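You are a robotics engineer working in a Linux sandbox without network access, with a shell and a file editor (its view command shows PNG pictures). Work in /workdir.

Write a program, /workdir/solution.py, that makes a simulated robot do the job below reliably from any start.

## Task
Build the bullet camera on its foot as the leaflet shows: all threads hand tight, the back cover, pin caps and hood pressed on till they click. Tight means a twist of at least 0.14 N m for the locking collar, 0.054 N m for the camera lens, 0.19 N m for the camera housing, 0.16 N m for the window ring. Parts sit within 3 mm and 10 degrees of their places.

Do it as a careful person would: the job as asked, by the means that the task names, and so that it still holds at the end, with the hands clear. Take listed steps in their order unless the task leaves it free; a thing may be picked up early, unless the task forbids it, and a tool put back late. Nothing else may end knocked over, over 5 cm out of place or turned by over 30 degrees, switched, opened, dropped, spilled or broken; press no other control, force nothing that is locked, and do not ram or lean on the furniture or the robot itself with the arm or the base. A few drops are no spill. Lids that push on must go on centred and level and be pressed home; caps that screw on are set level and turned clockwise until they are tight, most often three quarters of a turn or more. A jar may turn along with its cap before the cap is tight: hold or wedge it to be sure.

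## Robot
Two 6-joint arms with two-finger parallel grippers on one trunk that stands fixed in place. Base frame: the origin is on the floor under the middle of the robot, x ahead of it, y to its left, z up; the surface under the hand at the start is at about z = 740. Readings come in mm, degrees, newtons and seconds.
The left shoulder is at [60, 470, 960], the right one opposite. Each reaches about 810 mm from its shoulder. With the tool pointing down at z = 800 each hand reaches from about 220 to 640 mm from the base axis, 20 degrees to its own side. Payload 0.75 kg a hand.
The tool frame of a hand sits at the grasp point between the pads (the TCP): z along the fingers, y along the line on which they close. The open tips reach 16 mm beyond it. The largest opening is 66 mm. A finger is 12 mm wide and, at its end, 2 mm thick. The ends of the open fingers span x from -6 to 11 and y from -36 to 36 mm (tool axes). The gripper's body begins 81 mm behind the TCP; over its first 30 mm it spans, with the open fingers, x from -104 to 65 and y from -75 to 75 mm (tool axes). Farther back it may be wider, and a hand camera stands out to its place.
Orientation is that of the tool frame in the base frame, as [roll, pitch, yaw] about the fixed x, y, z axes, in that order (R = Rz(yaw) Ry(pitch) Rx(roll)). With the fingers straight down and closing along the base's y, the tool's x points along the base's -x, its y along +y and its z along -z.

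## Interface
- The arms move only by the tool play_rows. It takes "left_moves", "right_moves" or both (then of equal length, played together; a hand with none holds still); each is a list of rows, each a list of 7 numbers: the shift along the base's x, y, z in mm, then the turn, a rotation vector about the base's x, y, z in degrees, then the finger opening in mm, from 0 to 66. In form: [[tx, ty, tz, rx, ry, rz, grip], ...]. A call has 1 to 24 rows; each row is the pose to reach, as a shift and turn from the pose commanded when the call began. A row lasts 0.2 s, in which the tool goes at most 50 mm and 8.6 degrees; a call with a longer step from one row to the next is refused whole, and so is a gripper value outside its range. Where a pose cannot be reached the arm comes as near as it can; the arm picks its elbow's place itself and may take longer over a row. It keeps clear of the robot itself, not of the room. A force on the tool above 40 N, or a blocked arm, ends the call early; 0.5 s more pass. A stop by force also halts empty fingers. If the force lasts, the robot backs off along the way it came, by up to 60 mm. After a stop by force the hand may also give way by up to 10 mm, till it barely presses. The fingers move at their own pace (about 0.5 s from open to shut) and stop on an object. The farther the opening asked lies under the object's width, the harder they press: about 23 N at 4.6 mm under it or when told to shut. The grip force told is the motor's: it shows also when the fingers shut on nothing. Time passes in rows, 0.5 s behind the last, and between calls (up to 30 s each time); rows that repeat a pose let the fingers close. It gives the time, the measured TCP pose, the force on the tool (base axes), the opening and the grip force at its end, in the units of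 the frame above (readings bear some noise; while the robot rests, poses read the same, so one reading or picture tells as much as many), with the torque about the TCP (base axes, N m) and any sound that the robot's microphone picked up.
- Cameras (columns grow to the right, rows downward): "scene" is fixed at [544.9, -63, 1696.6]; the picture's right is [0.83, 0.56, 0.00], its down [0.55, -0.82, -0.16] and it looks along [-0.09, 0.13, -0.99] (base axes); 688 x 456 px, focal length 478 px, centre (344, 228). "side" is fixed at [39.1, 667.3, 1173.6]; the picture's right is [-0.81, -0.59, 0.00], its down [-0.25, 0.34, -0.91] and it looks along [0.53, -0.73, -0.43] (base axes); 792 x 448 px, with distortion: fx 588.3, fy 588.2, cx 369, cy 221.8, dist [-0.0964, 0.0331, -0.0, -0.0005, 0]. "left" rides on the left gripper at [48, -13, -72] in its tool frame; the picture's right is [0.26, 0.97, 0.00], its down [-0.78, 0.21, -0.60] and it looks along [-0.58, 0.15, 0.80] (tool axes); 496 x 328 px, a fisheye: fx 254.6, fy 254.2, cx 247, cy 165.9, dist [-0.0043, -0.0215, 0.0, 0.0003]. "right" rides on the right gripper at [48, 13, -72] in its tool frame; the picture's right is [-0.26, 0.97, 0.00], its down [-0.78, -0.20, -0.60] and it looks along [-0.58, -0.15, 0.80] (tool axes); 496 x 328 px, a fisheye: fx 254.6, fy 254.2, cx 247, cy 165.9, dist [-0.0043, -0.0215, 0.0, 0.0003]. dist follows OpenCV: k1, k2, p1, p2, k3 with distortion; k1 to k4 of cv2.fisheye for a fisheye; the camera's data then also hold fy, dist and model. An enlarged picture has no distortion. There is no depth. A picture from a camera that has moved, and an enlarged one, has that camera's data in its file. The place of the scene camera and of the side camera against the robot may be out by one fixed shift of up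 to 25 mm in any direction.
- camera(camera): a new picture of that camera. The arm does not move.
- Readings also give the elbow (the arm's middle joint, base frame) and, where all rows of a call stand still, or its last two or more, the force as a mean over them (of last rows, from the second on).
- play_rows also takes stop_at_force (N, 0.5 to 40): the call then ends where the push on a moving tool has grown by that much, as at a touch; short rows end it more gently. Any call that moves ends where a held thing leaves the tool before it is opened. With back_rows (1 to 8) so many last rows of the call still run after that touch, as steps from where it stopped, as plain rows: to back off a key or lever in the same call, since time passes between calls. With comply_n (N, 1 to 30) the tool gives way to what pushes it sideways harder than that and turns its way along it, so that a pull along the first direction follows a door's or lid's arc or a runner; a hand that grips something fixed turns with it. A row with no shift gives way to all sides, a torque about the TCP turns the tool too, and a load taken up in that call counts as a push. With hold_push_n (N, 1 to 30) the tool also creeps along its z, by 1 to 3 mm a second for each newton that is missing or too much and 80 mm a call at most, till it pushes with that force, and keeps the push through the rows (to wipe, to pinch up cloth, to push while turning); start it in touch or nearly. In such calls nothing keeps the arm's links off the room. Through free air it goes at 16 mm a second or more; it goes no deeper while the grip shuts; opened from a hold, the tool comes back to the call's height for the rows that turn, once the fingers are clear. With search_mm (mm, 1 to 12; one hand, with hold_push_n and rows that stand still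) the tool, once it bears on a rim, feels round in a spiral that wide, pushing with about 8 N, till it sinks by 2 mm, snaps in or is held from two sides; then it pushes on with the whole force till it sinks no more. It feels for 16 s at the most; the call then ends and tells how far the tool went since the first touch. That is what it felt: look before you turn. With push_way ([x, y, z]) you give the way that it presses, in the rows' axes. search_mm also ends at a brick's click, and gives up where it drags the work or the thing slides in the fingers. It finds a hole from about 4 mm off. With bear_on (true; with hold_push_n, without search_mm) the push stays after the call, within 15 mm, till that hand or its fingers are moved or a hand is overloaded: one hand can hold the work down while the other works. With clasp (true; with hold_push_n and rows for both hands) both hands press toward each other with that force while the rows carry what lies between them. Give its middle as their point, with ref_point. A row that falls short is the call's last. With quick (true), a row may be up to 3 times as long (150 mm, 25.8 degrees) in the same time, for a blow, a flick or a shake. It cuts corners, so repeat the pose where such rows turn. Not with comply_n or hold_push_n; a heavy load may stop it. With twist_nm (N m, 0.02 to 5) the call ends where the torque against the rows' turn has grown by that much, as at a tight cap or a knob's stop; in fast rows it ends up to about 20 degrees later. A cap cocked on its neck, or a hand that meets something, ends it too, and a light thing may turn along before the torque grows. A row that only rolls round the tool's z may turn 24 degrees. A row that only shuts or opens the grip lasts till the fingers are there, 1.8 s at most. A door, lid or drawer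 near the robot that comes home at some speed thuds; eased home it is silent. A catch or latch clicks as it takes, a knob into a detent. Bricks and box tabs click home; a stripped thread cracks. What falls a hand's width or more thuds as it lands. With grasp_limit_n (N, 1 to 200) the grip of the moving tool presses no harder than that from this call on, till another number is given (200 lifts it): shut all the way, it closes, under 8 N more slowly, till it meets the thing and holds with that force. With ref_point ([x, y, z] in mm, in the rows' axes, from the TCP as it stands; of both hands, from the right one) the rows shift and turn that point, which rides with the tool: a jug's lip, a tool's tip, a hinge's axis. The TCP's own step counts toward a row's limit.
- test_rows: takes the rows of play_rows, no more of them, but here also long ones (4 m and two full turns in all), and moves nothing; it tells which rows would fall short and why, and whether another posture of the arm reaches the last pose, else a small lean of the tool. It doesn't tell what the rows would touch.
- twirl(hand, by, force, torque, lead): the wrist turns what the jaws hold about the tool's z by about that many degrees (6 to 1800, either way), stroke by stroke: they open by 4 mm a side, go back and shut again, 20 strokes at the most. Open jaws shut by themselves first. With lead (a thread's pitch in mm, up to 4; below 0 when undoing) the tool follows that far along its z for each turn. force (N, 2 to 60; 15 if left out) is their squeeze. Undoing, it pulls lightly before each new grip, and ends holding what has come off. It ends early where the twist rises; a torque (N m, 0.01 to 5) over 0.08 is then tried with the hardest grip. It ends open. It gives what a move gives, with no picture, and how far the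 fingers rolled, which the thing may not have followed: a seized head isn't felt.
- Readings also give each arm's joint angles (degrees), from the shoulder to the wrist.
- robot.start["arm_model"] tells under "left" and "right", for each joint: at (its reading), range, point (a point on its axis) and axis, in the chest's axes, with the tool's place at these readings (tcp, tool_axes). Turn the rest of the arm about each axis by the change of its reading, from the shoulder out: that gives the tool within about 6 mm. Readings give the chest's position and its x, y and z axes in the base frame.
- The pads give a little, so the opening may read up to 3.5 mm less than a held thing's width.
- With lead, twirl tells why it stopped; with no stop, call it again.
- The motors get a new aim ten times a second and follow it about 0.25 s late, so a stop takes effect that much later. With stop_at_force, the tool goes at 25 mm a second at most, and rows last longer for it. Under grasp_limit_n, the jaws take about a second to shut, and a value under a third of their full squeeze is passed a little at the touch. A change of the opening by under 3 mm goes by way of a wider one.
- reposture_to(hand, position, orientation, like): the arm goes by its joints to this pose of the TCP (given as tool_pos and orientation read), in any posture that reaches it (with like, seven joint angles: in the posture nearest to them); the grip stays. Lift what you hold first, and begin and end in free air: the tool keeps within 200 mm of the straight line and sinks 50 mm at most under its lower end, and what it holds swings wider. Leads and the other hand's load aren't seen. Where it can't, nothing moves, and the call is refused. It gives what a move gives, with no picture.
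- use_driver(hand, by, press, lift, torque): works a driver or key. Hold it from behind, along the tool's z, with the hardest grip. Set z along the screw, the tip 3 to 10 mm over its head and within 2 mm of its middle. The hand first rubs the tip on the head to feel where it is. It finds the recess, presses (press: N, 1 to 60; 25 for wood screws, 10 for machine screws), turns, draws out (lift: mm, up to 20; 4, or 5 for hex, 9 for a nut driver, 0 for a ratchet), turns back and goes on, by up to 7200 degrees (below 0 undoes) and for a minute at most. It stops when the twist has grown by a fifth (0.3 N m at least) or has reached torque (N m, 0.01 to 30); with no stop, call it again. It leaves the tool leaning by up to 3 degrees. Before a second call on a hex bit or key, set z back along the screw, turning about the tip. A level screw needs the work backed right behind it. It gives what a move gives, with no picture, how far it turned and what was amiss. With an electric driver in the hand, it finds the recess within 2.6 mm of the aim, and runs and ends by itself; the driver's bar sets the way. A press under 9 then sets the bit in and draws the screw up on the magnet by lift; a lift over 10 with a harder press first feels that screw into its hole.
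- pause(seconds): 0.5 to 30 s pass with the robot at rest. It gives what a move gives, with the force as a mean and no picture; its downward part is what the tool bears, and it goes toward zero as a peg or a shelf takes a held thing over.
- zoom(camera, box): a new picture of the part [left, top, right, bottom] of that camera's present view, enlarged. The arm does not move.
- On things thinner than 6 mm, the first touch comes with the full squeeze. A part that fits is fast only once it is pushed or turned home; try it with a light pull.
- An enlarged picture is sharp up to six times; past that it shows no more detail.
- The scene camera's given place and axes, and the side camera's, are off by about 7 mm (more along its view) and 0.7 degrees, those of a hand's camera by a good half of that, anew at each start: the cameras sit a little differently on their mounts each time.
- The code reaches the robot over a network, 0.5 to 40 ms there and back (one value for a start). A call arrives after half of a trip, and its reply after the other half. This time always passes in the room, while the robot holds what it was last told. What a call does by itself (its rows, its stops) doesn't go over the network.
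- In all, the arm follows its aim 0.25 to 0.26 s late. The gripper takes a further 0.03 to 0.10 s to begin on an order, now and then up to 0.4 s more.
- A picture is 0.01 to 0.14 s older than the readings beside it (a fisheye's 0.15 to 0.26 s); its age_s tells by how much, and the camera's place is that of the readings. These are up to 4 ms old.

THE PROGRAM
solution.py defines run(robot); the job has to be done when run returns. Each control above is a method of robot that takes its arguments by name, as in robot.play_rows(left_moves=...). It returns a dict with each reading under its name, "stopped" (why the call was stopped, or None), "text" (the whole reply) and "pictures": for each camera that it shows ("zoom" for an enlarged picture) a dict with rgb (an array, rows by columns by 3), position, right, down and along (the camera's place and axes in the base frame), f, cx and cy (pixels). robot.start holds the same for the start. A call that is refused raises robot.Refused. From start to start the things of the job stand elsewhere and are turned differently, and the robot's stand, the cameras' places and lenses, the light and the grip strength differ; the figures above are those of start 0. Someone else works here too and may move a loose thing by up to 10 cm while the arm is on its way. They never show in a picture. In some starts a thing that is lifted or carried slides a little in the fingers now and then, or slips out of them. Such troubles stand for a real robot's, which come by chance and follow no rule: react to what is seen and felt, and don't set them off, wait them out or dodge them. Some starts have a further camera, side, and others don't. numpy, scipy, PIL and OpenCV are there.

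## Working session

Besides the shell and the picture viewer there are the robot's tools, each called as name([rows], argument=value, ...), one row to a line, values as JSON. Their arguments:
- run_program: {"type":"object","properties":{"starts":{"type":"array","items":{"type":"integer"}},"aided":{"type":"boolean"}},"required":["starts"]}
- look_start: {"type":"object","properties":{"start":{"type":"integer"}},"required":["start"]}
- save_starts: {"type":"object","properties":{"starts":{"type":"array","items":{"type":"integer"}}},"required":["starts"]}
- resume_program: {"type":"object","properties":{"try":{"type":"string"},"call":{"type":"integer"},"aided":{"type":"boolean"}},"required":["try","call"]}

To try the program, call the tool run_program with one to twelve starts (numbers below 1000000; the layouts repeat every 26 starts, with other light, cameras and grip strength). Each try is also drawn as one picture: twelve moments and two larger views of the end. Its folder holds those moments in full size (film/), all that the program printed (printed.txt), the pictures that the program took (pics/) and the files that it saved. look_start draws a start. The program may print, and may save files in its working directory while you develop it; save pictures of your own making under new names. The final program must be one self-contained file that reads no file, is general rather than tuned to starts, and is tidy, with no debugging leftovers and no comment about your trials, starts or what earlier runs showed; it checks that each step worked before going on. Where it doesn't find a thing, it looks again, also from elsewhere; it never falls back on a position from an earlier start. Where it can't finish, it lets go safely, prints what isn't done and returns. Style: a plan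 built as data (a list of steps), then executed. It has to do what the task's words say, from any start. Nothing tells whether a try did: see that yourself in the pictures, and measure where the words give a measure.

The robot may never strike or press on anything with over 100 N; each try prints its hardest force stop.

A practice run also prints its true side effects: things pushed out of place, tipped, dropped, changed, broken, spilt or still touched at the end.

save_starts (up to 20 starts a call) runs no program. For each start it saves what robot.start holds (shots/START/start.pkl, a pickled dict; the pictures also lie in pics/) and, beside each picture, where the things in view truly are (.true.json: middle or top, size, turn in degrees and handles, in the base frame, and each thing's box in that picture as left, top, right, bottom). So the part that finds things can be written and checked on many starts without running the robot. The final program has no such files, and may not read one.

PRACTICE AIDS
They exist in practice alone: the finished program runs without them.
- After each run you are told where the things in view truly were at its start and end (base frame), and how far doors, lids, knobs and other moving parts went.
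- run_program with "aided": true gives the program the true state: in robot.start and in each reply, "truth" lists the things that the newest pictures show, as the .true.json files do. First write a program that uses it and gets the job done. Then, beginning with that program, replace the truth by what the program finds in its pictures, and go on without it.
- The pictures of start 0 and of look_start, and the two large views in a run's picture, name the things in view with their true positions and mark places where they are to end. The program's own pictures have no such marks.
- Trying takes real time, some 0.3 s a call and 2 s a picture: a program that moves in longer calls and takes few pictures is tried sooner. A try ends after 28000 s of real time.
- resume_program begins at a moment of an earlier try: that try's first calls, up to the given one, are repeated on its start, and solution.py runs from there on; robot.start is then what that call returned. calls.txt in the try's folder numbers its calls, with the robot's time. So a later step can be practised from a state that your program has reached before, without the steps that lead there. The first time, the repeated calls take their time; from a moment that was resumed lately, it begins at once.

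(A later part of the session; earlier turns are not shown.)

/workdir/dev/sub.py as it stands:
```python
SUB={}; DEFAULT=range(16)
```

```bash
cd /workdir; cat src/h_arm.py src/i_bench.py
```

```text
# ---------------------------------------------------------------- one arm

PLAY = np.array([0.31, 0.88, 0.45, 0.14, 0.11, 0.29])   # how far friction lets each joint trail its aim
DROOP = np.array([0, 0.165, 0.19, 0.5, 0.5, 0])         # degrees of sag for each N m
GIVE = np.array([0.165, 0.165, 0.19, 0.5, 0.5, 1.0])
GRIND = np.array([7, 24, 9, 2, 2, 1.3])
SPREAD, DOUBT, EFFORT, LIMIT, SLACK, TWIST, UPRIGHT = 0.45, 0.1 * PLAY, 0.03, 0.07, 0.06, 0.05, 1.3
CHANCE = np.vstack([np.zeros(6), np.random.default_rng(0).normal(size=(400, 6))])


class Trouble(Exception):
    """A step did not work out."""


class Lost(Trouble):
    """A part is not where it was thought to be."""


class Arm:
    """Moves one arm in the kit's frame, allowing for the sag and the play of its joints."""

    def __init__(self, robot, hand, sounds):
        self.robot, self.hand, self.side = robot, hand, 1 if hand == "left" else -1
        self.shoulder = pose((60, 470 * self.side, 960))
        self.sounds = sounds
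        self.note(robot.start)
        self.lens = robot.start["pictures"][hand]
        self.mount0 = inv(self.read) @ inv(self.shoulder) @ camera_pose(self.lens)
        self.model = Calibration(self.side, self.shoulder, self.mount0)
        self.command = forward(self.q - self.sag(self.q), self.side)[0]
        self.steady = self.command          # the same, but left alone when the joints' leads are guessed anew
        self.park = inverse(inv(self.shoulder) @ tool_pose((330, 440 * self.side, 1020), 0, 0), self.side)
        self.opening = WIDEST
        self.held, self.hold = None, None   # the part in the fingers, and its pose in the tool's frame
        self.span = 0.0                     # how wide it is between them

    def note(self, reply):
        self.reply = reply
        self.sounds += re.findall("snap|pop", reply.get("heard") or "")
        R = Rotation.from_euler("xyz", self.reading("orientation"), degrees=True).as_matrix()
        self.read = inv(self.shoulder) @ pose(self.reading("tool_pos"), R)
        self.q = inverse(self.read, self.side)
        self.joints = self.reading("joint angles")[[0, 1, 3, 4, 5, 6]]
        self.width = float(self.reading("grip_width"))

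    def reading(self, name):
        return np.array(self.reply[f"{self.hand}_{name}"], float)

    def sag(self, q):
        return DROOP * loads(q, self.side)

    @property
    def T(self):
        return self.model.tool(self.q)

    @property
    def lead(self):
        """How far each joint's aim is ahead of the joint, its sag aside."""
        return inverse(self.command, self.side) - self.joints + self.sag(self.joints)

    def assume(self, lead):
        """Take these for the joints' leads, and the command that goes with them for the present one."""
        self.command = forward(self.joints - self.sag(self.joints) + lead, self.side)[0]

    def play(self, commands, **options):
        """Play commanded poses (from the shoulder) as rows."""
        poses = []
        for A, B in zip([self.command, *commands], commands):
            step = gap(A, B)
            count = int(max(norm(step[:3]) / 48, norm(step[3:]) / 8.3)) + 1
            poses += [nudged(A, step * (i + 1) / count) for i in range(count)]
        for first in range(0, len(poses), 24):
            rows = [[*map(float, gap(self.command, T)), float(self.opening)] for T in poses[first:first + 24]]
            self.note(self.robot.play_rows(**{f"{self.hand}_moves": rows}, **options))
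            self.steady = nudged(self.steady, np.array(rows[-1][:6]))
            self.command = poses[first:first + 24][-1]
            if self.reply["stopped"]:
                self.command = self.steady = self.read
            if self.held and (self.width < self.span - 5 or "left the tool" in (self.reply["stopped"] or "")):
                part, self.held = self.held, None
                raise Lost(f"the {part.kind} left the fingers")
            if self.reply["stopped"] and not re.search("torque|twist", self.reply["stopped"]):
                raise Trouble(f"the {self.hand} arm was stopped")

    def shift(self, *steps, **options):
        """Rows that only shift, each given from the present command in the kit's axes."""
        self.play([pose(self.model.base[:3, :3].T @ step) @ self.command for step in steps], **options)

    def grip(self, opening, **options):
        self.opening = opening
        self.play([self.command], **options)

    def close(self, squeeze):
        """Shut the fingers; an arm that is still being pulled upwards would rise as they touch."""
        self.opening = 0
        self.play([self.command if self.lead[1] > 0 else self.bearing(self.q, 0.6)], grasp_limit_n=squeeze)

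    def take(self, part, span):
        """Note that the fingers have shut on a part, and so have centred it and squared it to themselves."""
        sides = span == KINDS[part.kind].width
        middle = lift(KINDS[part.kind].height if sides else length(part.kind) / 2)
        T = inv(self.T) @ part.T @ middle
        square = swing(T[:3, 2], T[:3, 2] * ((1, 0, 1) if sides else (0, 1, 0)))
        self.held, self.span, self.hold = part, span, pose(T[:3, 3] * (1, 0, 1), square @ T[:3, :3]) @ inv(middle)

    def aims(self, path, lead, start):
        """Commands that take the joints along a path, each pulled through its play; and the last leads."""
        aims = []
        for before, q in zip([start, *path], path):
            lead = np.clip(lead + 6 * (q - before), -PLAY, PLAY)
            aims.append(q - self.sag(q) + lead)
        return list(forward(np.array(aims), self.side)[0]), lead

    def follow(self, path, pace=1.0):
        """Go through free air along a path of joint readings, gathering speed and losing it gently."""
        path = np.array([self.q, *path])
        dense = np.vstack([np.linspace(a, b, 12, endpoint=False) for a, b in zip(path, path[1:])] + [path[-1:]])
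        poses = forward(dense, self.side)[0]
        steps = np.array([gap(A, B) for A, B in zip(poses, poses[1:])])
        lengths = np.maximum(norm(steps[:, :3], axis=1) / 34, norm(steps[:, 3:], axis=1) / 6.5)
        way = np.r_[0, np.cumsum(lengths + 1e-9)]
        count = int(np.ceil(way[-1] / pace)) + 2
        speed = np.minimum(np.minimum(np.arange(1, count + 1), np.arange(count, 0, -1)), 3)
        marks = np.cumsum(speed) / speed.sum() * way[-1]
        rows = np.stack([np.interp(marks, way, joint) for joint in dense.T], 1)
        commands, lead = self.aims(list(rows), np.clip(self.lead, -PLAY, PLAY), self.q)
        commands[-2] = commands[-2] @ turn(z=2 * self.side * np.copysign(1, lead[5]))  # too small a last turn is ignored
        self.play(commands)
        self.assume(np.where(np.abs(lead) < PLAY, np.clip(self.lead, -PLAY, PLAY), lead))

    def glide(self, goal, pace=1.0):
        """Go through free air on a straight line."""
        start = self.T
        step = gap(start, goal)
        count = int(norm(step[:3]) / 8) + 1
        self.follow([self.model.joints(nudged(start, step * (i + 1) / count)) for i in range(count)], pace)

    def miss(self, goal, point=GRIP):
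        return goal - apply(self.T, point)

    def nudge(self, goal, point=GRIP, band=(-0.5, 0.5), free=True, touching=False):
        """One small shift, chosen so that with the joints' play a point of the tool comes nearest the goal.

        Any height within the band round the goal will do. In free air the joints' answer corrects their
        leads; in touch, what they have beyond their play is taken to bear on the work.
        """
        T, axes, places = forward(self.q, self.side)
        moves = np.radians(np.cross(axes, apply(T, point) - places)) @ self.model.base[:3, :3].T
        per_mm = np.linalg.inv(np.c_[moves, axes])[:3]
        lead = np.clip(self.lead, -PLAY, PLAY) if touching else self.lead
        leads = lead + SPREAD * (CHANCE[:32, :3] @ per_mm) + CHANCE[32:64] * DOUBT
        miss = self.miss(goal, point) - UP * ((self.lead - lead) @ moves)[2]
        wanted = miss + UP * np.clip(-miss[2], *band)
        ways = np.array(list(itertools.product((-1, 0, 1), repeat=3)))
        seeds = (ways * (PLAY[:3] + np.abs(wanted @ per_mm)[:3]) - lead[:3]) @ np.linalg.inv(per_mm[:, :3])
        for spread in (2, 1.2, 0.6, 0.25):
            shifts = (seeds[:, None] + spread * CHANCE[:400 // len(seeds), :3] * (1, 1, 2)).reshape(-1, 3)
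            pulled = leads + (shifts @ per_mm)[:, None]
            moved = pulled - np.clip(pulled, -PLAY, PLAY)
            off = moved @ moves - miss
            off[..., 2] = UPRIGHT * (off[..., 2] - np.clip(off[..., 2], *band))
            costs = (np.square(off).sum(2) + EFFORT * np.square(moved).sum(2)).mean(1)
            costs += TWIST * np.square((moved @ axes).mean(1)).sum(1)
            costs += SLACK * np.square(np.minimum(pulled[..., 1].mean(1) - PLAY[1] + 0.2, 0))
            seeds = shifts[np.argsort(costs)[:max(1, len(seeds) // 4)]]
        before = self.joints
        self.shift(seeds[0], seeds[0])
        if free:
            self.recall_leads(self.joints - before)
        return self.miss(goal, point)

    def recall_leads(self, moved):
        """In free air, a joint that has just moved trails its aim by its play, and none trails it by more."""
        likely = np.where(np.abs(moved) > 0.15, np.sign(moved) * PLAY, np.clip(self.lead, -PLAY, PLAY))
        self.assume(likely + np.clip(0.65 * (self.lead - likely), -LIMIT, LIMIT))

    def settle(self, goal, point=GRIP, across=0.4, band=(-1, 1), tries=14):
        """Nudge till the point is that near the goal sideways, and within the band in height."""
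        for i in range(tries + 1):
            miss = self.miss(goal, point)
            if norm(miss[:2]) < across * (1 + 0.06 * i) and band[0] - 0.03 * i < -miss[2] < band[1] + 0.03 * i:
                dbg("settled", i, -miss)
                return True
            if i < tries:
                self.nudge(goal, point, np.add(band, (0.5, -0.5)))
        dbg("unsettled", -miss)
        return False

    def lower(self, goal, point=GRIP, sweep=0.0, tries=3):
        """Come down to the goal, feeling sweep to all sides where it sticks; returns the height that is left."""
        left, stalls = -self.miss(goal, point)[2], 0
        across = np.degrees(np.arctan2(*self.T[1::-1, 1]))
        top = lowest = left
        for i in range(int(left / 1.2) + 2 * tries + 2):
            if left < 0.7 or stalls > tries:
                break
            aside = sweep * rot(UP * (across + 160 * stalls))[:, 0] * (stalls > 0)
            depth = 1.3 + 1.5 * stalls / tries if stalls else min(left, 2.5)
            before, joints = left, self.joints
            self.nudge(goal + aside + UP * (left - depth), point, (-1, 0), free=False, touching=stalls > 0)
            left = -self.miss(goal, point)[2]
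            starting = i < 4 and left > top - 0.8
            if starting or left > lowest + 0.7 or before - left > depth + 0.5:
                self.recall_leads(self.joints - joints)
            dbg("lower", stalls, -self.miss(goal, point), self.reading("force"))
            stalls = 0 if starting or lowest - left > 0.35 + 0.2 * (stalls > 0) else stalls + 1
            lowest = min(lowest, left)
        return left

    def bearing(self, q, force, point=GRIP):
        """The command under which the arm stays at q and pushes down with that force."""
        T, axes, places = forward(q, self.side)
        torque = (axes * np.cross(apply(T, point) - places, -0.001 * force * UP)).sum(1)
        return forward(q - self.sag(q) + GIVE * torque + PLAY * np.tanh(torque / (0.02 * GRIND)), self.side)[0]

    def view(self, around=None, size=40.0):
        """A picture of the hand's camera, enlarged round a point of the kit's frame if one is given."""
        if around is None:
            picture = self.robot.camera(camera=self.hand)["pictures"][self.hand]
        else:
            lens = self.lens
            point = apply(inv(self.T @ self.model.mount), around)
            limits = np.array(lens["rgb"].shape[1::-1])
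            half = float(np.clip(lens["f"] * size / norm(point), 28, limits.min() / 2))
            middle = np.clip(project(lens, point), half, limits - half)
            box = [float(v) for v in (*(middle - half), *(middle + half))]
            picture = self.robot.zoom(camera=self.hand, box=box)["pictures"]["zoom"]
        self.read = inv(self.shoulder) @ camera_pose(picture) @ inv(self.mount0)
        self.q = inverse(self.read, self.side)
        view = View(picture, self.T @ self.model.mount, [(gripper_shape(round(self.width + bool(self.held)), 0.6), self.T)])
        view.q, view.width = self.q, self.width
        return view

    def skeleton(self, q):
        """Points along the forearm and in the gripper, at each of these joint readings."""
        T, _, places = forward(q, self.side)
        forearm = np.linspace(places[..., 2, :], places[..., 3, :], 6, axis=-2)
        return apply(self.model.base, np.concatenate([forearm, apply_all(T, GRIPPER_CORE)], -2))

    def sight_fingers(self):
        """Learn from the fingers' edges how the camera sits on the gripper."""
        view = self.view(apply(self.T, (0, 0, -2)), 50)
        view.screens, shape, mount = [], finger_edges(self.width), self.model.mount
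        doubt = self.model.covariance[18:, 18:] + np.diag([1, 1, 1, 0.1, 0.1, 0.1]) ** 2
        found = []
        for depth in (0, -5, 5, -10, 10):
            view.T = mount @ lift(depth)
            found.append(locate(view, shape, doubt, 14, (12, 9, 6, 4, 3, 2.5, 2, 2)))
            if found[-1].share > 0.8:
                break
        best = max(found, key=lambda f: f.share)
        if best.share > 0.55:
            self.model.mounts_seen.append((best.T, best.weight / 2))
            self.model.learn()
        return best
# ---------------------------------------------------------------- what lies on the table

@dataclass(frozen=True)
class Kind:
    height: float                           # where on its axis the fingers take it
    width: float                            # how wide it is there
    colours: str
    symmetry: int = 0                       # in how many turns it fits; 0 for any
    count: int = 1
    lying: tuple = (90,)                    # how far it is tilted when it has fallen over
    detour: float = 5                       # what it costs to stand it down on the way
    squeeze: float = FULL                   # how hard it is held; a thin board that is squeezed too hard tips over

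    @property
    def shades(self):
        return [COLOURS.index(name) for name in self.colours.split()]


KINDS = {
    "power": Kind(-0.5, 44.6, "green yellow", 1, squeeze=18), "sensor": Kind(-0.5, 44.6, "blue", 1, squeeze=18),
    "infrared": Kind(-0.5, 44.6, "red", 1, squeeze=18), "seal": Kind(1, 56, "orange red"),
    "cover": Kind(36.5, 49.4, "white", 2, lying=(47, 112), detour=12), "housing": Kind(42, 56, "white"), "hood": Kind(19, 62, "white", 1),
    "window": Kind(12.5, 56, "dark"), "lens": Kind(20, 16, "dark"), "collar": Kind(7, 29.8, "dark white"),
    "cap": Kind(8.5, 9, "yellow", count=2), "spacer": Kind(7.5, 9, "white", count=4),
}


@dataclass(eq=False)
class Part:
    kind: str
    T: np.ndarray
    fitted: bool = False
    quality: float = 1.0                    # how well the pictures bore out its pose

    @property
    def shape(self):
        return SHAPES[self.kind]

    @property
    def points(self):
        return apply(self.T, cloud(self.kind))

    @property
    def middle(self):
        return apply(self.T, UP * length(self.kind) / 2)

    @property
    def on_stand(self):
        return self.kind in STANDS and norm(gap(self.T, pose(STANDS[self.kind]))) < 2.5


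@functools.lru_cache(None)
def landmarks(stocked):
    """The mat and its fixtures, with those kinds of parts on their stands."""
    shape = Shape().include(SHAPES["kit"], pose()).include(SHAPES["foot"], pose())
    for kind in stocked:
        shape.include(SHAPES[kind], pose(STANDS[kind]))
    return shape


@functools.lru_cache(None)
def cloud(kind, step=1.2):
    return SHAPES[kind].surface(step, slice(1, None) if kind == "kit" else slice(None))


def length(kind):
    return cloud(kind)[:, 2].max()


def ground(points, margin=0):
    """The height of the mat or the table at those points."""
    lows, highs = np.transpose(MAT)
    return np.where(((lows - margin < points[..., :2]) & (points[..., :2] < highs + margin)).all(-1), 0.0, TABLE)


class Terrain:
    """The height of everything on the table, on a 1 mm grid in the kit's frame."""

    CORNER, SIZE = np.array([-420, -620]), np.array([800, 1240])
    MARGINS = (1, 3, 6, 12)

    def __init__(self, parts, clutter=None):
        self.heights = np.full(self.SIZE, TABLE, np.float32)
        for corner in itertools.product((0, 1), (0, 1), [0]) if clutter is not None else ():
            self.heights[self.cells(clutter + corner)] = 70
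        (x0, y0), (x1, y1) = np.transpose(MAT) - self.CORNER
        self.heights[x0:x1 + 1, y0:y1 + 1] = 0
        for points in [cloud("kit"), cloud("stands")] + [part.points for part in parts]:
            np.maximum.at(self.heights, self.cells(points), points[:, 2])
        self.widened = {}

    def cells(self, points):
        cells = np.clip(np.rint(points[..., :2] - self.CORNER).astype(int), 0, self.SIZE - 1)
        return cells[..., 0], cells[..., 1]

    def above(self, points, margin):
        """How high the points are over all that lies within margin of them."""
        if margin not in self.widened:
            disc = cv2.getStructuringElement(cv2.MORPH_ELLIPSE, (2 * margin + 1,) * 2)
            self.widened[margin] = cv2.dilate(self.heights, disc)
        return points[..., 2] - self.widened[margin][self.cells(points)]

    def room(self, poses, opening):
        """For each tool pose: the widest of the margins that the gripper keeps, or 0."""
        fingers, body = (apply_all(poses, points) for points in gripper_points(opening))
        room = np.zeros(len(poses))
        for margin in self.MARGINS:
            wide = max(6, margin)
            free = (self.above(fingers, margin).min(1) > 0.4) & (self.above(body, wide).min(1) > 2 + margin / 2)
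            room[free] = margin
        return room
```

```bash
cd /workdir; cat src/j_planning.py src/j_seeing.py src/g_gripper.py
```

```text
# ---------------------------------------------------------------- choosing grasps

# Grasps form a table. Its columns go round the part's axis; its rows are tilts of a grip on the sides, then two grips on the ends.
TILTS, YAWS = np.arange(-55, 126, 5), np.arange(0, 360, 10)
TURNS = np.array([[grasp_pose(0, yaw, tilt) for yaw in YAWS] for tilt in TILTS])
END_GRIPS = np.array([[tool_pose((0, 0, 0), yaw, 90, roll) @ pose(-GRIP) for yaw in YAWS] for roll in (-90, 90)])


def strain(arm, poses):
    """How awkward tool poses are for an arm; infinite where it cannot take them."""
    q = arm.model.joints(poses)
    spare = np.minimum(q - LOWEST, HIGHEST - q)
    cost = (np.maximum(1 - spare / (18, 20, 29, 66, 21, 26), 0) ** 2 * (2, 3, 4.2, 3.5, 3, 2.5)).sum(-1)
    cost += (q[..., 3] / 70) ** 2 + 1.5 * np.maximum(2.5 - spare[..., 1], 0) ** 2
    return np.where((spare > 0).all(-1), cost, np.inf)


def within_limits(arm, poses, grace):
    q = arm.model.joints(poses)
    return ((q > LOWEST - grace) & (q < HIGHEST + (grace, 1, grace, grace, grace, grace))).all()


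def opening_for(kind, spare=13):
    return int(min(WIDEST, round(KINDS[kind].width + spare)))


def leeway(kind, T, poses):
    """How far back from those poses the fingers come and go, if the part at T nearly fills them."""
    return unit(np.cross(T[:3, 2], poses[..., :3, 1])) * 22 * (KINDS[kind].width > WIDEST - 6)


@dataclass
class Holds:
    """The table of grasps of a part in one pose: each arm's cost, the tool's pose, the width gripped and the opening."""
    costs: np.ndarray
    poses: np.ndarray
    widths: np.ndarray
    openings: np.ndarray


def holds(arms, kind, T, terrain, rise, spares=(13, 7), climb=5.5):
    """All ways to hold a part at T and rise from there. To clear the terrain, the fingers may take it up to climb higher."""
    poses = np.vstack([T @ lift(KINDS[kind].height) @ TURNS, T @ lift(length(kind) / 2) @ END_GRIPS])
    widths = np.r_[np.full(len(TURNS), KINDS[kind].width), np.full(len(END_GRIPS), length(kind))][:, None] + 0 * YAWS
    lean = np.degrees(np.arccos(np.clip(-poses[..., 2, 2], -1, 1)))
    costs = np.array([np.maximum(strain(arm, poses), 0.5 * strain(arm, lift(rise) @ poses)) for arm in arms])
    costs += np.where(lean < 58, (lean / 38) ** 2 + 6 * poses[..., 2, 1] ** 2, np.inf)
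    costs[:, len(TURNS):] += 1 if KINDS[kind].width < 20 else np.inf
    best, openings, climbs = np.full(lean.shape, np.inf), 0 * widths, np.zeros((*lean.shape, 3))
    for (i, spare), width in itertools.product(enumerate(spares), np.unique(widths)):
        cells = np.nonzero(np.isfinite(costs).any(0) & (widths == width) & (best > 3 * i))
        opening, tools = int(min(WIDEST, round(width + spare))), poses[cells]
        fingers = apply_all(tools, gripper_points(opening)[0])
        up = np.clip(1.4 - terrain.above(fingers, 1).min(1), 0, climb)
        shifts = 0.7 * up[:, None] * tools[:, :3, 2] * (1, 1, 0) * (T[2, 2] > 0.9)
        shifts[:, 2] = up = np.clip(1.4 - terrain.above(fingers + shifts[:, None], 1).min(1), 0, climb)
        tools[:, :3, 3] += shifts
        room = terrain.room(tools, opening)
        if leeway(kind, T, tools).any():
            tools[:, :3, 3] += leeway(kind, T, tools)
            room = np.minimum(room, terrain.room(tools, opening))
        extra = np.where(room > 0, np.interp(room, Terrain.MARGINS, (6, 2, 0.6, 0)), np.inf) + 3 * i + (up / 3) ** 2
        better = extra < best[cells]
        cells = tuple(index[better] for index in cells)
        best[cells], openings[cells], climbs[cells] = extra[better], opening, shifts[better]
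    poses[..., :3, 3] += climbs
    return Holds(costs + best, poses, widths, openings)


def cheapest_leg(start, end, symmetry):
    """The best way to carry between two cost tables: its cost, the grasp, and its yaw at the end."""
    period = len(YAWS) // symmetry if symmetry else 1
    ends = end.reshape(*end.shape[:2], -1, period)
    total = start + np.tile(ends.min(2), len(YAWS) // period)
    arm, tilt, yaw = np.unravel_index(total.argmin(), total.shape)
    return total[arm, tilt, yaw], (arm, tilt, yaw), ends[arm, tilt, :, yaw % period].argmin() * period + yaw % period


def within_reach(arm, T):
    """T, drawn in towards the shoulder if the arm would be stretched too far."""
    for _ in range(40):
        if arm.model.joints(T)[2] > LOWEST[2] + 1:
            break
        T = pose(4 * unit((arm.model.base - T)[:3, 3] * (1, 1, 0))) @ T
    return T


def route(arm, goal, terrain, load):
    """Joint readings along the lowest way to a tool pose that passes well over everything."""
    points = np.vstack([*gripper_points(int(arm.opening)), load])[::3]
    ends = arm.T, goal
    for level in np.arange(min(T[2, 3] for T in ends), 300, 20):
        rises = [max(least, level - T[2, 3]) for least, T in zip((0, 12), ends)]
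        ups = [[arm.model.joints(within_reach(arm, lift(z) @ T)) for z in np.linspace(0, rise, int(rise / 15) + 2)]
               for rise, T in zip(rises, ends)]
        swept = apply_all(arm.model.tool(np.linspace(ups[0][-1], ups[1][-1], 16)), points)
        away = max(norm(swept[0, :, :2] - swept[-1, :, :2], axis=1))
        if away < 8 or terrain.above(swept, 12).min() > 14:
            break
    return ups[0][1:] + ups[1][::-1]


def clearance(arm, path, other, poses):
    """How near one arm comes to the other, each at any of its list of joint readings."""
    return cdist(arm.skeleton(np.array(path)).reshape(-1, 3), other.skeleton(np.array(poses)).reshape(-1, 3)).min()


def eye_pose(arm, point, distance, yaw, dip, tilt):
    """The tool's pose from which its camera sees the point, looking towards yaw and down by dip."""
    T = tool_pose((0, 0, 0), yaw, tilt)
    return pose(point - distance * rot(UP * yaw) @ rot((0, dip, 0))[:, 0] - apply(T, arm.model.mount[:3, 3])) @ T


def heading(arm, point):
    return np.degrees(np.arctan2(*(point - arm.model.base[:3, 3])[1::-1]))
# ---------------------------------------------------------------- finding the kit and its parts

def find_mat(views):
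    """The kit's pose in the base frame: where the mat's outline takes in most blue and least wood; or None."""
    xs, ys = np.meshgrid(np.arange(0, 1100, 5), np.arange(-800, 800, 5), indexing="ij")
    points, votes = np.dstack([xs, ys, 0 * xs + 750]), np.zeros(xs.shape, np.float32)
    for view in views:
        pixels = view.pixels(points)
        r, g, b = np.moveaxis(view.sample(view.rgb, pixels) + 10.0, -1, 0)
        votes += view.within(pixels) * (1.0 * ((b > 1.3 * r) & (b > 1.1 * g) & (b > 80)) - ((r > 1.3 * b) & (r > 90)))
    options = []
    for yaw in range(-40, 41, 2):
        local = (np.dstack(np.meshgrid(*[np.arange(-400, 401, 5)] * 2, [0], indexing="ij")) @ rot(UP * yaw)).T
        inside = np.all([(low < v) & (v < high) for v, (low, high) in zip(local, MAT)], 0).T
        scores = cv2.filter2D(votes, -1, inside.astype(np.float32), borderType=cv2.BORDER_CONSTANT)
        options.append((scores.max() - 2 * abs(yaw), yaw, scores.argmax()))
    score, yaw, cell = max(options)
    return pose(points.reshape(-1, 3)[cell]) @ turn(z=yaw) if score > 2000 else None


GRID = np.stack(np.meshgrid(np.arange(-276, 232, 2.0), np.arange(-470, 472, 2.0), 0, indexing="ij"), -1)[:, :, 0]
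FIXTURES = (np.abs(GRID[..., 0] + 35) > 225) | np.any([(np.abs(GRID[..., :2] - at) < half).all(-1) for at, half, _ in NESTS], 0)


def disc(radius):
    return cv2.getStructuringElement(cv2.MORPH_ELLIPSE, (2 * int(radius / 2) + 1,) * 2)


def colour_shares(views, height):
    """For each place of the grid, at that height over the ground: the share of the pictures that show each colour."""
    points = GRID + UP * (ground(GRID) + height)[..., None]
    votes = np.zeros((*GRID.shape[:2], len(COLOURS)), np.float32)
    for view in views:
        shown = cv2.resize(np.uint8(view.shows(points[1::3, 1::3])), GRID.shape[1::-1], interpolation=cv2.INTER_NEAREST)
        pixels = view.pixels(points)
        i, j = np.nonzero(cv2.erode(shown, disc(4)) & view.within(pixels))
        u, v = np.rint(pixels[i, j]).astype(int).T
        votes[i, j, view.colours[v, u]] += (200 / norm(points[i, j] - view.T[:3, 3], axis=1)) ** 2
    return votes / (votes.sum(2, keepdims=True) + 0.05)


def find_clutter(shares, parts, size):
    """Where things of over that size, which are no parts, stand beside the mat."""
    bare = cv2.blur(shares[..., COLOURS.index("wood")], (3, 3)) > 0.3
    other = ~bare & (ground(GRID, 8) < 0) & (GRID[..., 0] > MAT[0][0] - 30) & ~footprints(parts, 8)
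    return cv2.morphologyEx(np.uint8(other), cv2.MORPH_OPEN, disc(size / 2)) > 0


def footprints(parts, margin):
    covered = np.zeros(GRID.shape[:2], np.uint8)
    for part in parts:
        cv2.fillConvexPoly(covered, cv2.convexHull(np.int32(np.rint((part.points - GRID[0, 0])[::7, 1::-1] / 2))), 1)
    return cv2.dilate(covered, disc(margin)) > 0


def seeds(kind, shares, taken):
    """The likeliest places for a part: blobs of its colours that do not run on to both sides."""
    radius, scores = KINDS[kind].width / 2, []
    shades = KINDS[kind].shades + [COLOURS.index("dark")] * (kind in ("housing", "hood"))
    steps = [np.rint(rot(UP * a)[:2, 0] * (radius + 2)).astype(int) for a in range(0, 180, 30)]
    for layer in shares[:1 + (length(kind) > 15) + (length(kind) > 40)]:
        own = cv2.filter2D(layer[..., shades].sum(2) * ~taken, -1, np.float32(disc(radius) / disc(radius).sum()))
        beside = [np.minimum(np.roll(own, step, (0, 1)), np.roll(own, -step, (0, 1))) for step in steps]
        scores.append(own - np.max(beside, 0))
    scores = np.max(scores, 0) * ~taken
    peaks = np.nonzero((scores >= cv2.dilate(scores, disc(0.6 * radius + 6))) & (scores > 0.08))
    return GRID[peaks][np.argsort(-scores[peaks])]


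def postures(kind):
    """The ways in which a part may stand, lean or lie."""
    rings = [(0, 1), (12, 8), (24, 12), (36, 16), (48, 16), (KINDS[kind].lying[-1], 20)]
    if KINDS[kind].width < 20:
        rings = [(0, 1), (25, 6), (90, 9)] if kind == "spacer" else [(0, 1), (25, 6), (90, 18), (180, 1)]
    return [rot(rot(UP * (180 if kind == "spacer" and tilt == 90 else 360) * i / count)[:, 0] * tilt)
            for tilt, count in rings for i in range(count)]


def rested(kind, R, places):
    """The origins of a part that is turned by R and rests on the ground with its middle over those places."""
    points = (cloud(kind, 1 + KINDS[kind].width // 10) - UP * length(kind) / 2) @ R.T
    points = points[points[:, 2] < points[:, 2].min() - TABLE]
    heights = (ground(places[:, None] + points) - points[:, 2]).max(1)
    return np.c_[places[:, :2], heights] - R[:, 2] * length(kind) / 2


def match(kind, views, R, origins, others, blur, handicaps=0.0):
    """Of the poses with these origins, the one whose edges best suit the pictures; and its score."""
    T, scores, total = pose(origins.mean(0), R), np.zeros(len(origins)), 0.3
    middle = R[:, 2] * length(kind) / 2
    for view in views:
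        points, tangents, _ = view.edges_of(SHAPES[kind], T, others)
        if len(points) >= 10:
            some = slice(None, None, len(points) // 80 + 1)
            pixels, normals = view.normals(apply(T, points[some]), tangents[some] @ R.T)
            shifts = view.pixels(origins + middle) - view.pixels(T[:3, 3] + middle)
            scores += edge_scores(view, pixels, normals, shifts, blur)
            total += 1
    scores = scores / total - handicaps
    return scores.max(), pose(origins[scores.argmax()], R)


def colour_share(kind, views, T):
    """How much of the part's shape at T has the part's colours in the pictures."""
    points = cloud(kind, 1 + KINDS[kind].width // 10)
    points = apply(T, points + (2 if KINDS[kind].width < 20 else 0.8) * unit(UP * length(kind) / 2 - points))
    hits = []
    for view in views:
        u, v = np.rint(view.pixels(points[view.shows(points)])).astype(int).T
        hits += list(np.isin(view.colours[v, u], KINDS[kind].shades))
    return np.mean(hits) if hits else 0.0


def hole_turn(kind, view, T):
    """How far a board at T has to be turned to put its holes where the picture has them, with nothing beside them."""
    yaws, scores = np.arange(-90, 90, 3), []
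    for P in (T @ turn(z=yaw) for yaw in yaws):
        points, tangents, _ = view.edges_of(HOLES, P, [(SHAPES[kind], P)])
        pixels, normals = view.normals(apply(P, points), tangents @ P[:3, :3].T)
        scores.append(len(points) and edge_scores(view, pixels, normals, np.mgrid[-1:2, -1:2].reshape(2, -1).T, 3).max())
    beside = np.max([np.roll(scores, i) for i in (-8, -7, -6, 6, 7, 8)], 0)
    return yaws[np.argmax(scores - 0.7 * beside - 0.08 * (np.abs(yaws) > 4))]


def polish(kind, views, T, shift, tilt, others, search=0):
    """Fit a part from T, which is that far out in place and tilt; returns how well it fits, from 0 to 1, and its pose."""
    shape, symmetry, near = SHAPES[kind], KINDS[kind].symmetry, views[0].lens.get("model") != "fisheye"
    middle = pose(apply(T, UP * length(kind) / 2))
    sigma = spread((*shift, 0.01, 0.01, 0.01), T, middle) + spread((0, 0, 0, tilt, tilt, 6 if symmetry else 0), T, pose(middle[:3, 3], T[:3, :3]))
    found = fit(shape, views, T, sigma, search, others, reaches=(8, 6, 4, 3, 2, 2)[0 if near else 1:])
    if symmetry:
        if kind in BOARDS:
            yaw = hole_turn(kind, views[0], found.T) if near else 0
        else:
            yaw = max(range(0, 360 // symmetry, 10),
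                      key=lambda yaw: match(kind, views, found.T[:3, :3] @ rot(UP * yaw), found.T[None, :3, 3], others, 1.5)[0])
        found = fit(shape, views, found.T @ turn(z=yaw), sigma, 0, others, reaches=(4, 3, 2, 2))
    return found.share * min(1.0, (0.55 if near else 0.25) + colour_share(kind, views, found.T)), found.T


def held_pose(kind, views, T, pads, others):
    """Fit a part that was last known at T, and may have slid between the pads or turned about them."""

    def settled(start):
        found = fit(SHAPES[kind], views, start, spread((1.5, 0.4, 1.5, 2.5 if kind in BOARDS else 1, 3, 1), start, pads), 0, others, reaches=(7, 5, 4, 3, 2.5, 2))
        step = gap(pads, found.T @ inv(T) @ pads)
        return found.share - 0.008 * norm(step[:3]) - 0.003 * norm(step[3:]), found

    results = [settled(T)]
    if results[0][0] < 0.8:
        ticks, options = np.arange(-7, 7.1, 0.7), []
        slides = np.array([(x, y, z) for x in ticks for y in (-0.6, 0, 0.6) for z in ticks if np.hypot(x, z) < 8])
        for pivot in (0, -5, 5, -10, 10, -16, 16, -23, 23, -30, 30):
            P = pads @ turn(y=pivot) @ inv(pads) @ T
            handicaps = 0.004 * norm(slides, axis=1) + 0.001 * abs(pivot)
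            options.append(match(kind, views, P[:3, :3], P[:3, 3] + slides @ pads[:3, :3].T, others, 5, handicaps))
        results += [settled(P) for _, P in sorted(options, key=lambda option: -option[0])[:3]]
    return max(results, key=lambda result: result[0])[1]


def nearest_views(views, kind, place):
    """The five pictures that show a part at that place best."""
    around = place * (1, 1, 0) + UP * ground(place) + np.vstack([cloud(kind, 12), UP])
    return sorted(views, key=lambda view: -view.shows(around).mean() ** 2 * view.scale(place))[:5]


def examine(kind, views, place, reach, turns, parts):
    """The best pose of a part near that place, in any of those postures; and how well it fits, from 0 to 1."""
    ticks = np.arange(-reach, reach + 0.1, 0.8 + reach / 12)
    places = place + np.array([(x, y, 0) for x in ticks for y in ticks if np.hypot(x, y) <= reach + 1])
    views = nearest_views(views, kind, place)
    others = [(p.shape, p.T) for p in parts if norm(p.middle - place) < 90] + [(SHAPES["kit"], pose())] * bool(ground(place, -10))
    blur = float(np.clip(np.round(1.2 * views[0].scale(place)), 2, 5))
    options = sorted((match(kind, views[:4], R, rested(kind, R, places), (), blur) for R in turns), key=lambda o: -o[0])
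    results = [(0.0, options[0][1])]
    middle = lift(length(kind) / 2)
    flipped = [(score, T @ middle @ turn(x=180) @ inv(middle)) for score, T in options[:2] if kind in ("cap", "lens") and T[2, 2] < 0.5]
    for score, T in options[:4] + flipped:
        if score > 0.17:
            quality, free = polish(kind, views, T, (3, 3, 1.5), 5, others)
            results.append((quality - 0.05 * (1 + (KINDS[kind].width < 20) + (free[2, 2] < -0.5)), free))
            for start in (T, free):
                if angle(start[:3, 2], UP) < 5 + 150 / KINDS[kind].width:
                    level = swing(start[:3, 2], UP) @ start[:3, :3]
                    origin = rested(kind, level, apply(start, [UP * length(kind) / 2]))[0]
                    results.append(polish(kind, views, pose(origin, level), (2, 2, 0.2), 0, others))
    quality, T = max(results, key=lambda result: result[0])
    witnesses = sum(view.shows(apply(T, [UP * length(kind) / 2]))[0] for view in views)
    return quality * (1 if witnesses > 1 else 0.72), T


def find_parts(views, parts, kinds, mistaken):
    """Look for one more part for each of the kinds listed; returns those that were found, and the clutter."""
    shares = [colour_shares(views, height) for height in (5, 15, 32)]
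    kinds, found = list(kinds), []
    for small, thorough in itertools.product((False, True), repeat=2):
        for kind in KINDS:
            if kind in kinds and small == (KINDS[kind].width < 20):
                known = parts + found
                clutter = np.uint8(find_clutter(shares[0], known, 60 if small else 120))
                taken = FIXTURES | footprints(known, 4) | (cv2.dilate(clutter, disc(6)) > 0)
                places = seeds(kind, shares, taken)[:(4 if thorough else 8) + 4 * kinds.count(kind)]
                turns = postures(kind)[:None if thorough else 1]
                reach = 4 + 0.35 * KINDS[kind].width
                results = [examine(kind, views, place, reach, turns, known) for place in places]
                for quality, T in sorted(results, key=lambda result: -result[0]):
                    part = Part(kind, T, quality=quality)
                    apart = all(cdist(part.points[::9], p.points[::9]).min() > 0.5 and norm(p.middle - part.middle) > 8 for p in parts + found)
                    apart &= all(p.kind != kind or norm((p.middle - part.middle)[:2]) > 10 for p in mistaken)
                    if kind in kinds and quality > (0.35 if thorough else 0.7) and apart:
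                        kinds.remove(kind)
                        found.append(part)
    return found, GRID[find_clutter(shares[0], parts + found, 60)]
# ---------------------------------------------------------------- the gripper, in its tool frame

GRIP = np.array([3.8, 0.0, 12.5])           # where the pads take hold
TIP = np.array([8.7, 0.0, 15.0])            # the lowest edge of the fingers when they lean
WIDEST, FULL = 66.0, 200.0                  # the largest opening, and no limit on the squeeze
GRIPPER_CORE = np.array([(0, 0, -z) for z in (0, 50, 100, 150)] + [(0, 55, -85), (0, -55, -85), (-90, 0, -120), (45, 0, -90)])


@functools.lru_cache(None)
def gripper_shape(opening, padding=0.0):
    s = Shape()
    for side in (-1, 1):
        tip = itertools.product((-1.1 - padding, 8.7 + padding), (-padding, 2 + padding), [15 + padding])
        root = itertools.product((-17 - padding, 18 + padding), (4.4 - padding, 21.4 + padding), [-30])
        s.block([(x, side * (opening / 2 + y), z) for x, y, z in (*tip, *root)])
    for side in (-1, 1):
        s.box((-26, 19 if padding else 30), side * (opening / 2 + np.array([4, 28])), (-75, -30), edges=False)
    s.box((-30, 20), (-77, 77), (-100, -72), edges=False)
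    if not padding:
        s.box((20, 66), (-25, 25), (-110, -64), edges=False)
        s.box((-115, -25), (-25, 25), (-140, -95), edges=False)
        s.box((-32, 32), (-35, 35), (-260, -100), edges=False)
    return s


def finger_edges(opening):
    s = Shape(1.2)
    seen = (unit((1, 0, -1)),) * 2
    for side in (-1, 1):
        for a, b in (((-1.1, 0, 15), (-16.95, 4.47, -30)), ((-1.1, 0, 15), (8.7, 0, 15)),
                     ((8.7, 1.97, 15), (18.02, 21.35, -30))):
            s.line(*((x, side * (opening / 2 + y), z) for x, y, z in (a, b)), seen)
    return s


def grasp_pose(height, yaw, tilt):
    """The tool's pose in the frame of a part that it holds at that height of its axis."""
    return tool_pose((0, 0, height), yaw, tilt) @ pose(-GRIP)


@functools.lru_cache(None)
def gripper_points(opening):
    """Points on the fingers, and points on the rest of the gripper."""
    shape = gripper_shape(opening)
    tips = np.vstack(shape.facets[:2]).reshape(-1, 3)
    return np.vstack([np.unique(tips, axis=0), shape.surface(5, slice(2))]), shape.surface(14, slice(2, None))
```

```bash
cd /workdir; cat dev/lg.sh; cat dev/x_f.py | head -120; cat dev/exp.py | head -80
```

```text
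#!/bin/bash
# lg.sh DIR FROM TO [filter-out regex] : compact log between steps
awk -v a="$2" -v b="$3" '/^=====/{on=($2>=a&&$2<b)} on' /workdir/runs/$1/log.txt | grep -Ev "${4:-^(sight|lower|settled|stroke |stack|checked)}" | grep -v '^ *[~^]*$' | sed 's/  */ /g; s/\[ /[/g; s/ \]/]/g; s/\[-\?0\. -\?0\. -\?0\. -\?0\. -\?0\. -\?0\.\] //' | cut -c1-170
import os,resource
START=int(os.getcwd().split('start')[-1])
exec(open('/workdir/dev/sub.py').read())
def run2(robot):
    b=Builder(robot); G['b']=b; b.K=kit_origin(robot); t0=time.time()
    def stamp(*a): log('=====',*a,'t',robot.last.get('time'),'call',robot.n,'cpu %.0f real %.0f rss %d'%(time.process_time(),time.time()-t0,resource.getrusage(0).ru_maxrss/1000))
    try:
        stamp(-1,'survey'); b.take_stock(); log('missing',b.missing())
        for i in SUB.get(START,DEFAULT):
            stamp(i,PLAN[i].kind); carry_out(b,PLAN[i])
        log('DONE')
    except Trouble as e: log('GAVE UP',e)
    leave(b); stamp(99,'end')


# ---- dev helpers
import pickle,sys,time,traceback
np.set_printoptions(linewidth=200,suppress=True,precision=2)
G={}
NAME={'sealing ring':'seal','power board':'power','sensor board':'sensor','infrared board':'infrared','short spacer':'spacer','locking collar':'collar','back cover':'cover','camera lens':'lens','pin cap':'cap','camera housing':'housing','window ring':'window','sun hood':'hood'}
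def log(*a):
    with open('log.txt','a') as f: print(*[round(float(x),2) if isinstance(x,float) else x for x in a],file=f)
_n=[0]
def snap(view,items,name='',others=()):
    im=np.ascontiguousarray(view.rgb.copy())
    for k,(s,T) in enumerate(items):
        p,t,g=view.edges_of(s,T,[o for j,o in enumerate(items) if j!=k]+list(others))
        if not len(p): continue
        u,n=view.normals(apply(T,p),t@T[:3,:3].T); o,c=view.offsets(u,n,2)
        for q,oo,cc in zip(u,o,c):
            cv2.circle(im,(int(round(q[0]*8)),int(round(q[1]*8))),5,(0,255,0) if cc>0 and abs(oo)<1.3 else (255,0,255),-1,cv2.LINE_AA,3)
    if not hasattr(view,'num'):
        _n[0]+=1; view.num=_n[0]; view.name=name
        with open('views.pkl','ab') as f: pickle.dump((_n[0],name,dict(view.lens,rgb=cv2.imencode('.jpg',view.rgb,[1,97])[1]),view.T,getattr(view,'q',None),getattr(view,'width',None),[T for s,T in view.screens],[(p.kind,p.T,p.fitted) for p in G['b'].parts] if 'b' in G else []),f)
    cv2.imwrite(f'v{view.num:03d}_{view.name}.jpg',im[...,::-1],[1,90])
    return view.num
def truth_of(reply,K):
    out=[]
    for t in reply.get('truth',[]):
        if t['name'] in NAME:
            n=NAME[t['name']]; out.append((n,pose(np.array(t['centre'])-K-UP*t['size'][2]/2)@turn(z=t['yaw']+90),t['tilt']))
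    return out
def tru(kind,near):
    b=G['b']
    if b.K is None: return ''
    L=[(norm(T[:3,3]-near),'%.0f %.0f %.1f y%.0f t%d'%(*T[:3,3],yaw_of(T),t)) for n,T,t in truth_of({'truth':b.robot.truths},b.K) if n==kind]
    return 'TRUE '+min(L)[1] if L else ''
def dbg(tag,*a):
    b=G.get('b')
    if a and isinstance(a[-1],list) and a[-1] and isinstance(a[-1][0],View):
        what,f,T,views=a; shape=SHAPES[what] if isinstance(what,str) else what; ns=[]
        for view,sh in zip(views,f.shifts):
            view.items=getattr(view,'items',[])+[(shape,f.T if tag=='stack' else pose(sh)@f.T)]; ns.append(snap(view,view.items,tag))
        log(f'{tag} v{ns[0]}',what if isinstance(what,str) else '','%.2f/%d'%(f.share,f.count),gap(T,f.T).round(1),'at',f.T[:3,3].round(1),'tilt %.1f'%angle(f.T[:3,2],UP),tru(what,f.T[:3,3]) if isinstance(what,str) else f.shifts[-1].round(1))
    elif tag=='plan':
        l=a[0]; G_=inv(l.part.T)@l.tool; log('plan',l.part.kind,l.part.middle.round(),'tilt %.0f'%angle(l.part.T[:3,2],UP),'cost %.1f'%l.cost,l.arm.hand,'lean %.0f grasp %.0f'%(angle(l.tool[:3,2],-UP),angle(G_[:3,2],-UP)*np.sign(-G_[2,0])),'w',l.width,l.opening,'LAST' if l.last else 'to %s t%.0f'%(l.goal[:3,3].round(),angle(l.goal[:3,2],UP)),'t',b.robot.last.get('time'))
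    elif tag=='found':
        for p in a: log('found',p.kind,'q%.2f'%p.quality,p.middle.round(),'t%.0f y%.0f'%(angle(p.T[:3,2],UP),yaw_of(p.T)),tru(p.kind,p.T[:3,3]))
    else: log(tag,*[tru(x.kind,x.T[:3,3]) if isinstance(x,Part) else x for x in a])
def kit_origin(robot):
    if 'truth' not in robot.start: return None
    return np.array([t for t in robot.start['truth'] if t['name']=='sensor board'][0]['centre'])-[395,255,763]+[530,20,750.]
def lean(r): return {**{k:v for k,v in r.items() if k not in('pictures','text')},'pictures':{c:{k:v for k,v in p.items() if k!='rgb'} for c,p in (r.get('pictures') or {}).items()}}
class Spy:
    def __init__(s,robot): s.r=robot; s.start=s.last=robot.start; s.Refused=robot.Refused; s.n=0; s.truths=list(robot.start.get('truth',[])); pickle.dump(lean(robot.start),open('start.pkl','wb'))
    def __getattr__(s,name):
        def call(**kw):
            r=getattr(s.r,name)(**kw); s.n+=1; s.last={**s.last,**r}
            if r.get('truth'):
                new=r['truth']; many=('short spacer','pin cap')
                s.truths=new+[t for t in s.truths if not any(u['name']==t['name'] and (t['name'] not in many or norm(np.subtract(u['centre'],t['centre']))<6) for u in new)][:40]
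            if r.get('heard'): log('HEARD',r['heard'])
            if r.get('stopped'): log('STOPPED',r['stopped'])
            with open('calls.pkl','ab') as f: pickle.dump((s.n,name,kw,lean(r)),f)
            return r
        return call
def _ck():
    import types
    m=types.ModuleType('ck'); sys.modules['ck']=m
    for n,c in list(globals().items()):
        if isinstance(c,type) and c.__module__ in(__name__,'ck'):
            c.__module__='ck'; setattr(m,n,c)
def save(b,tag):
    _ck(); r=b.robot; b.calls=r.n; b.robot=None
    for a in b.arms: a.robot=None
    pickle.dump(b,open(f'ck_{tag}.pkl','wb')); b.robot=r
    for a in b.arms: a.robot=r
    log('CHECKPOINT',tag,'call',r.n,'t',r.last.get('time'))
def restore(robot,f):
    _ck(); b=pickle.load(open('/workdir/runs/'+f,'rb')); b.robot=robot; robot.n=getattr(b,'calls',0); G['b']=b
    for a in b.arms: a.robot=robot
    b.site=getattr(b,'site',pose())
    return b
```

```bash
cd /workdir; dev/lg.sh runs/037_start4 0 0 'sight|lower' | cut -c1-190 | head -150
```

```text
awk: fatal: cannot open file `/workdir/runs/runs/037_start4/log.txt' for reading: No such file or directory
```

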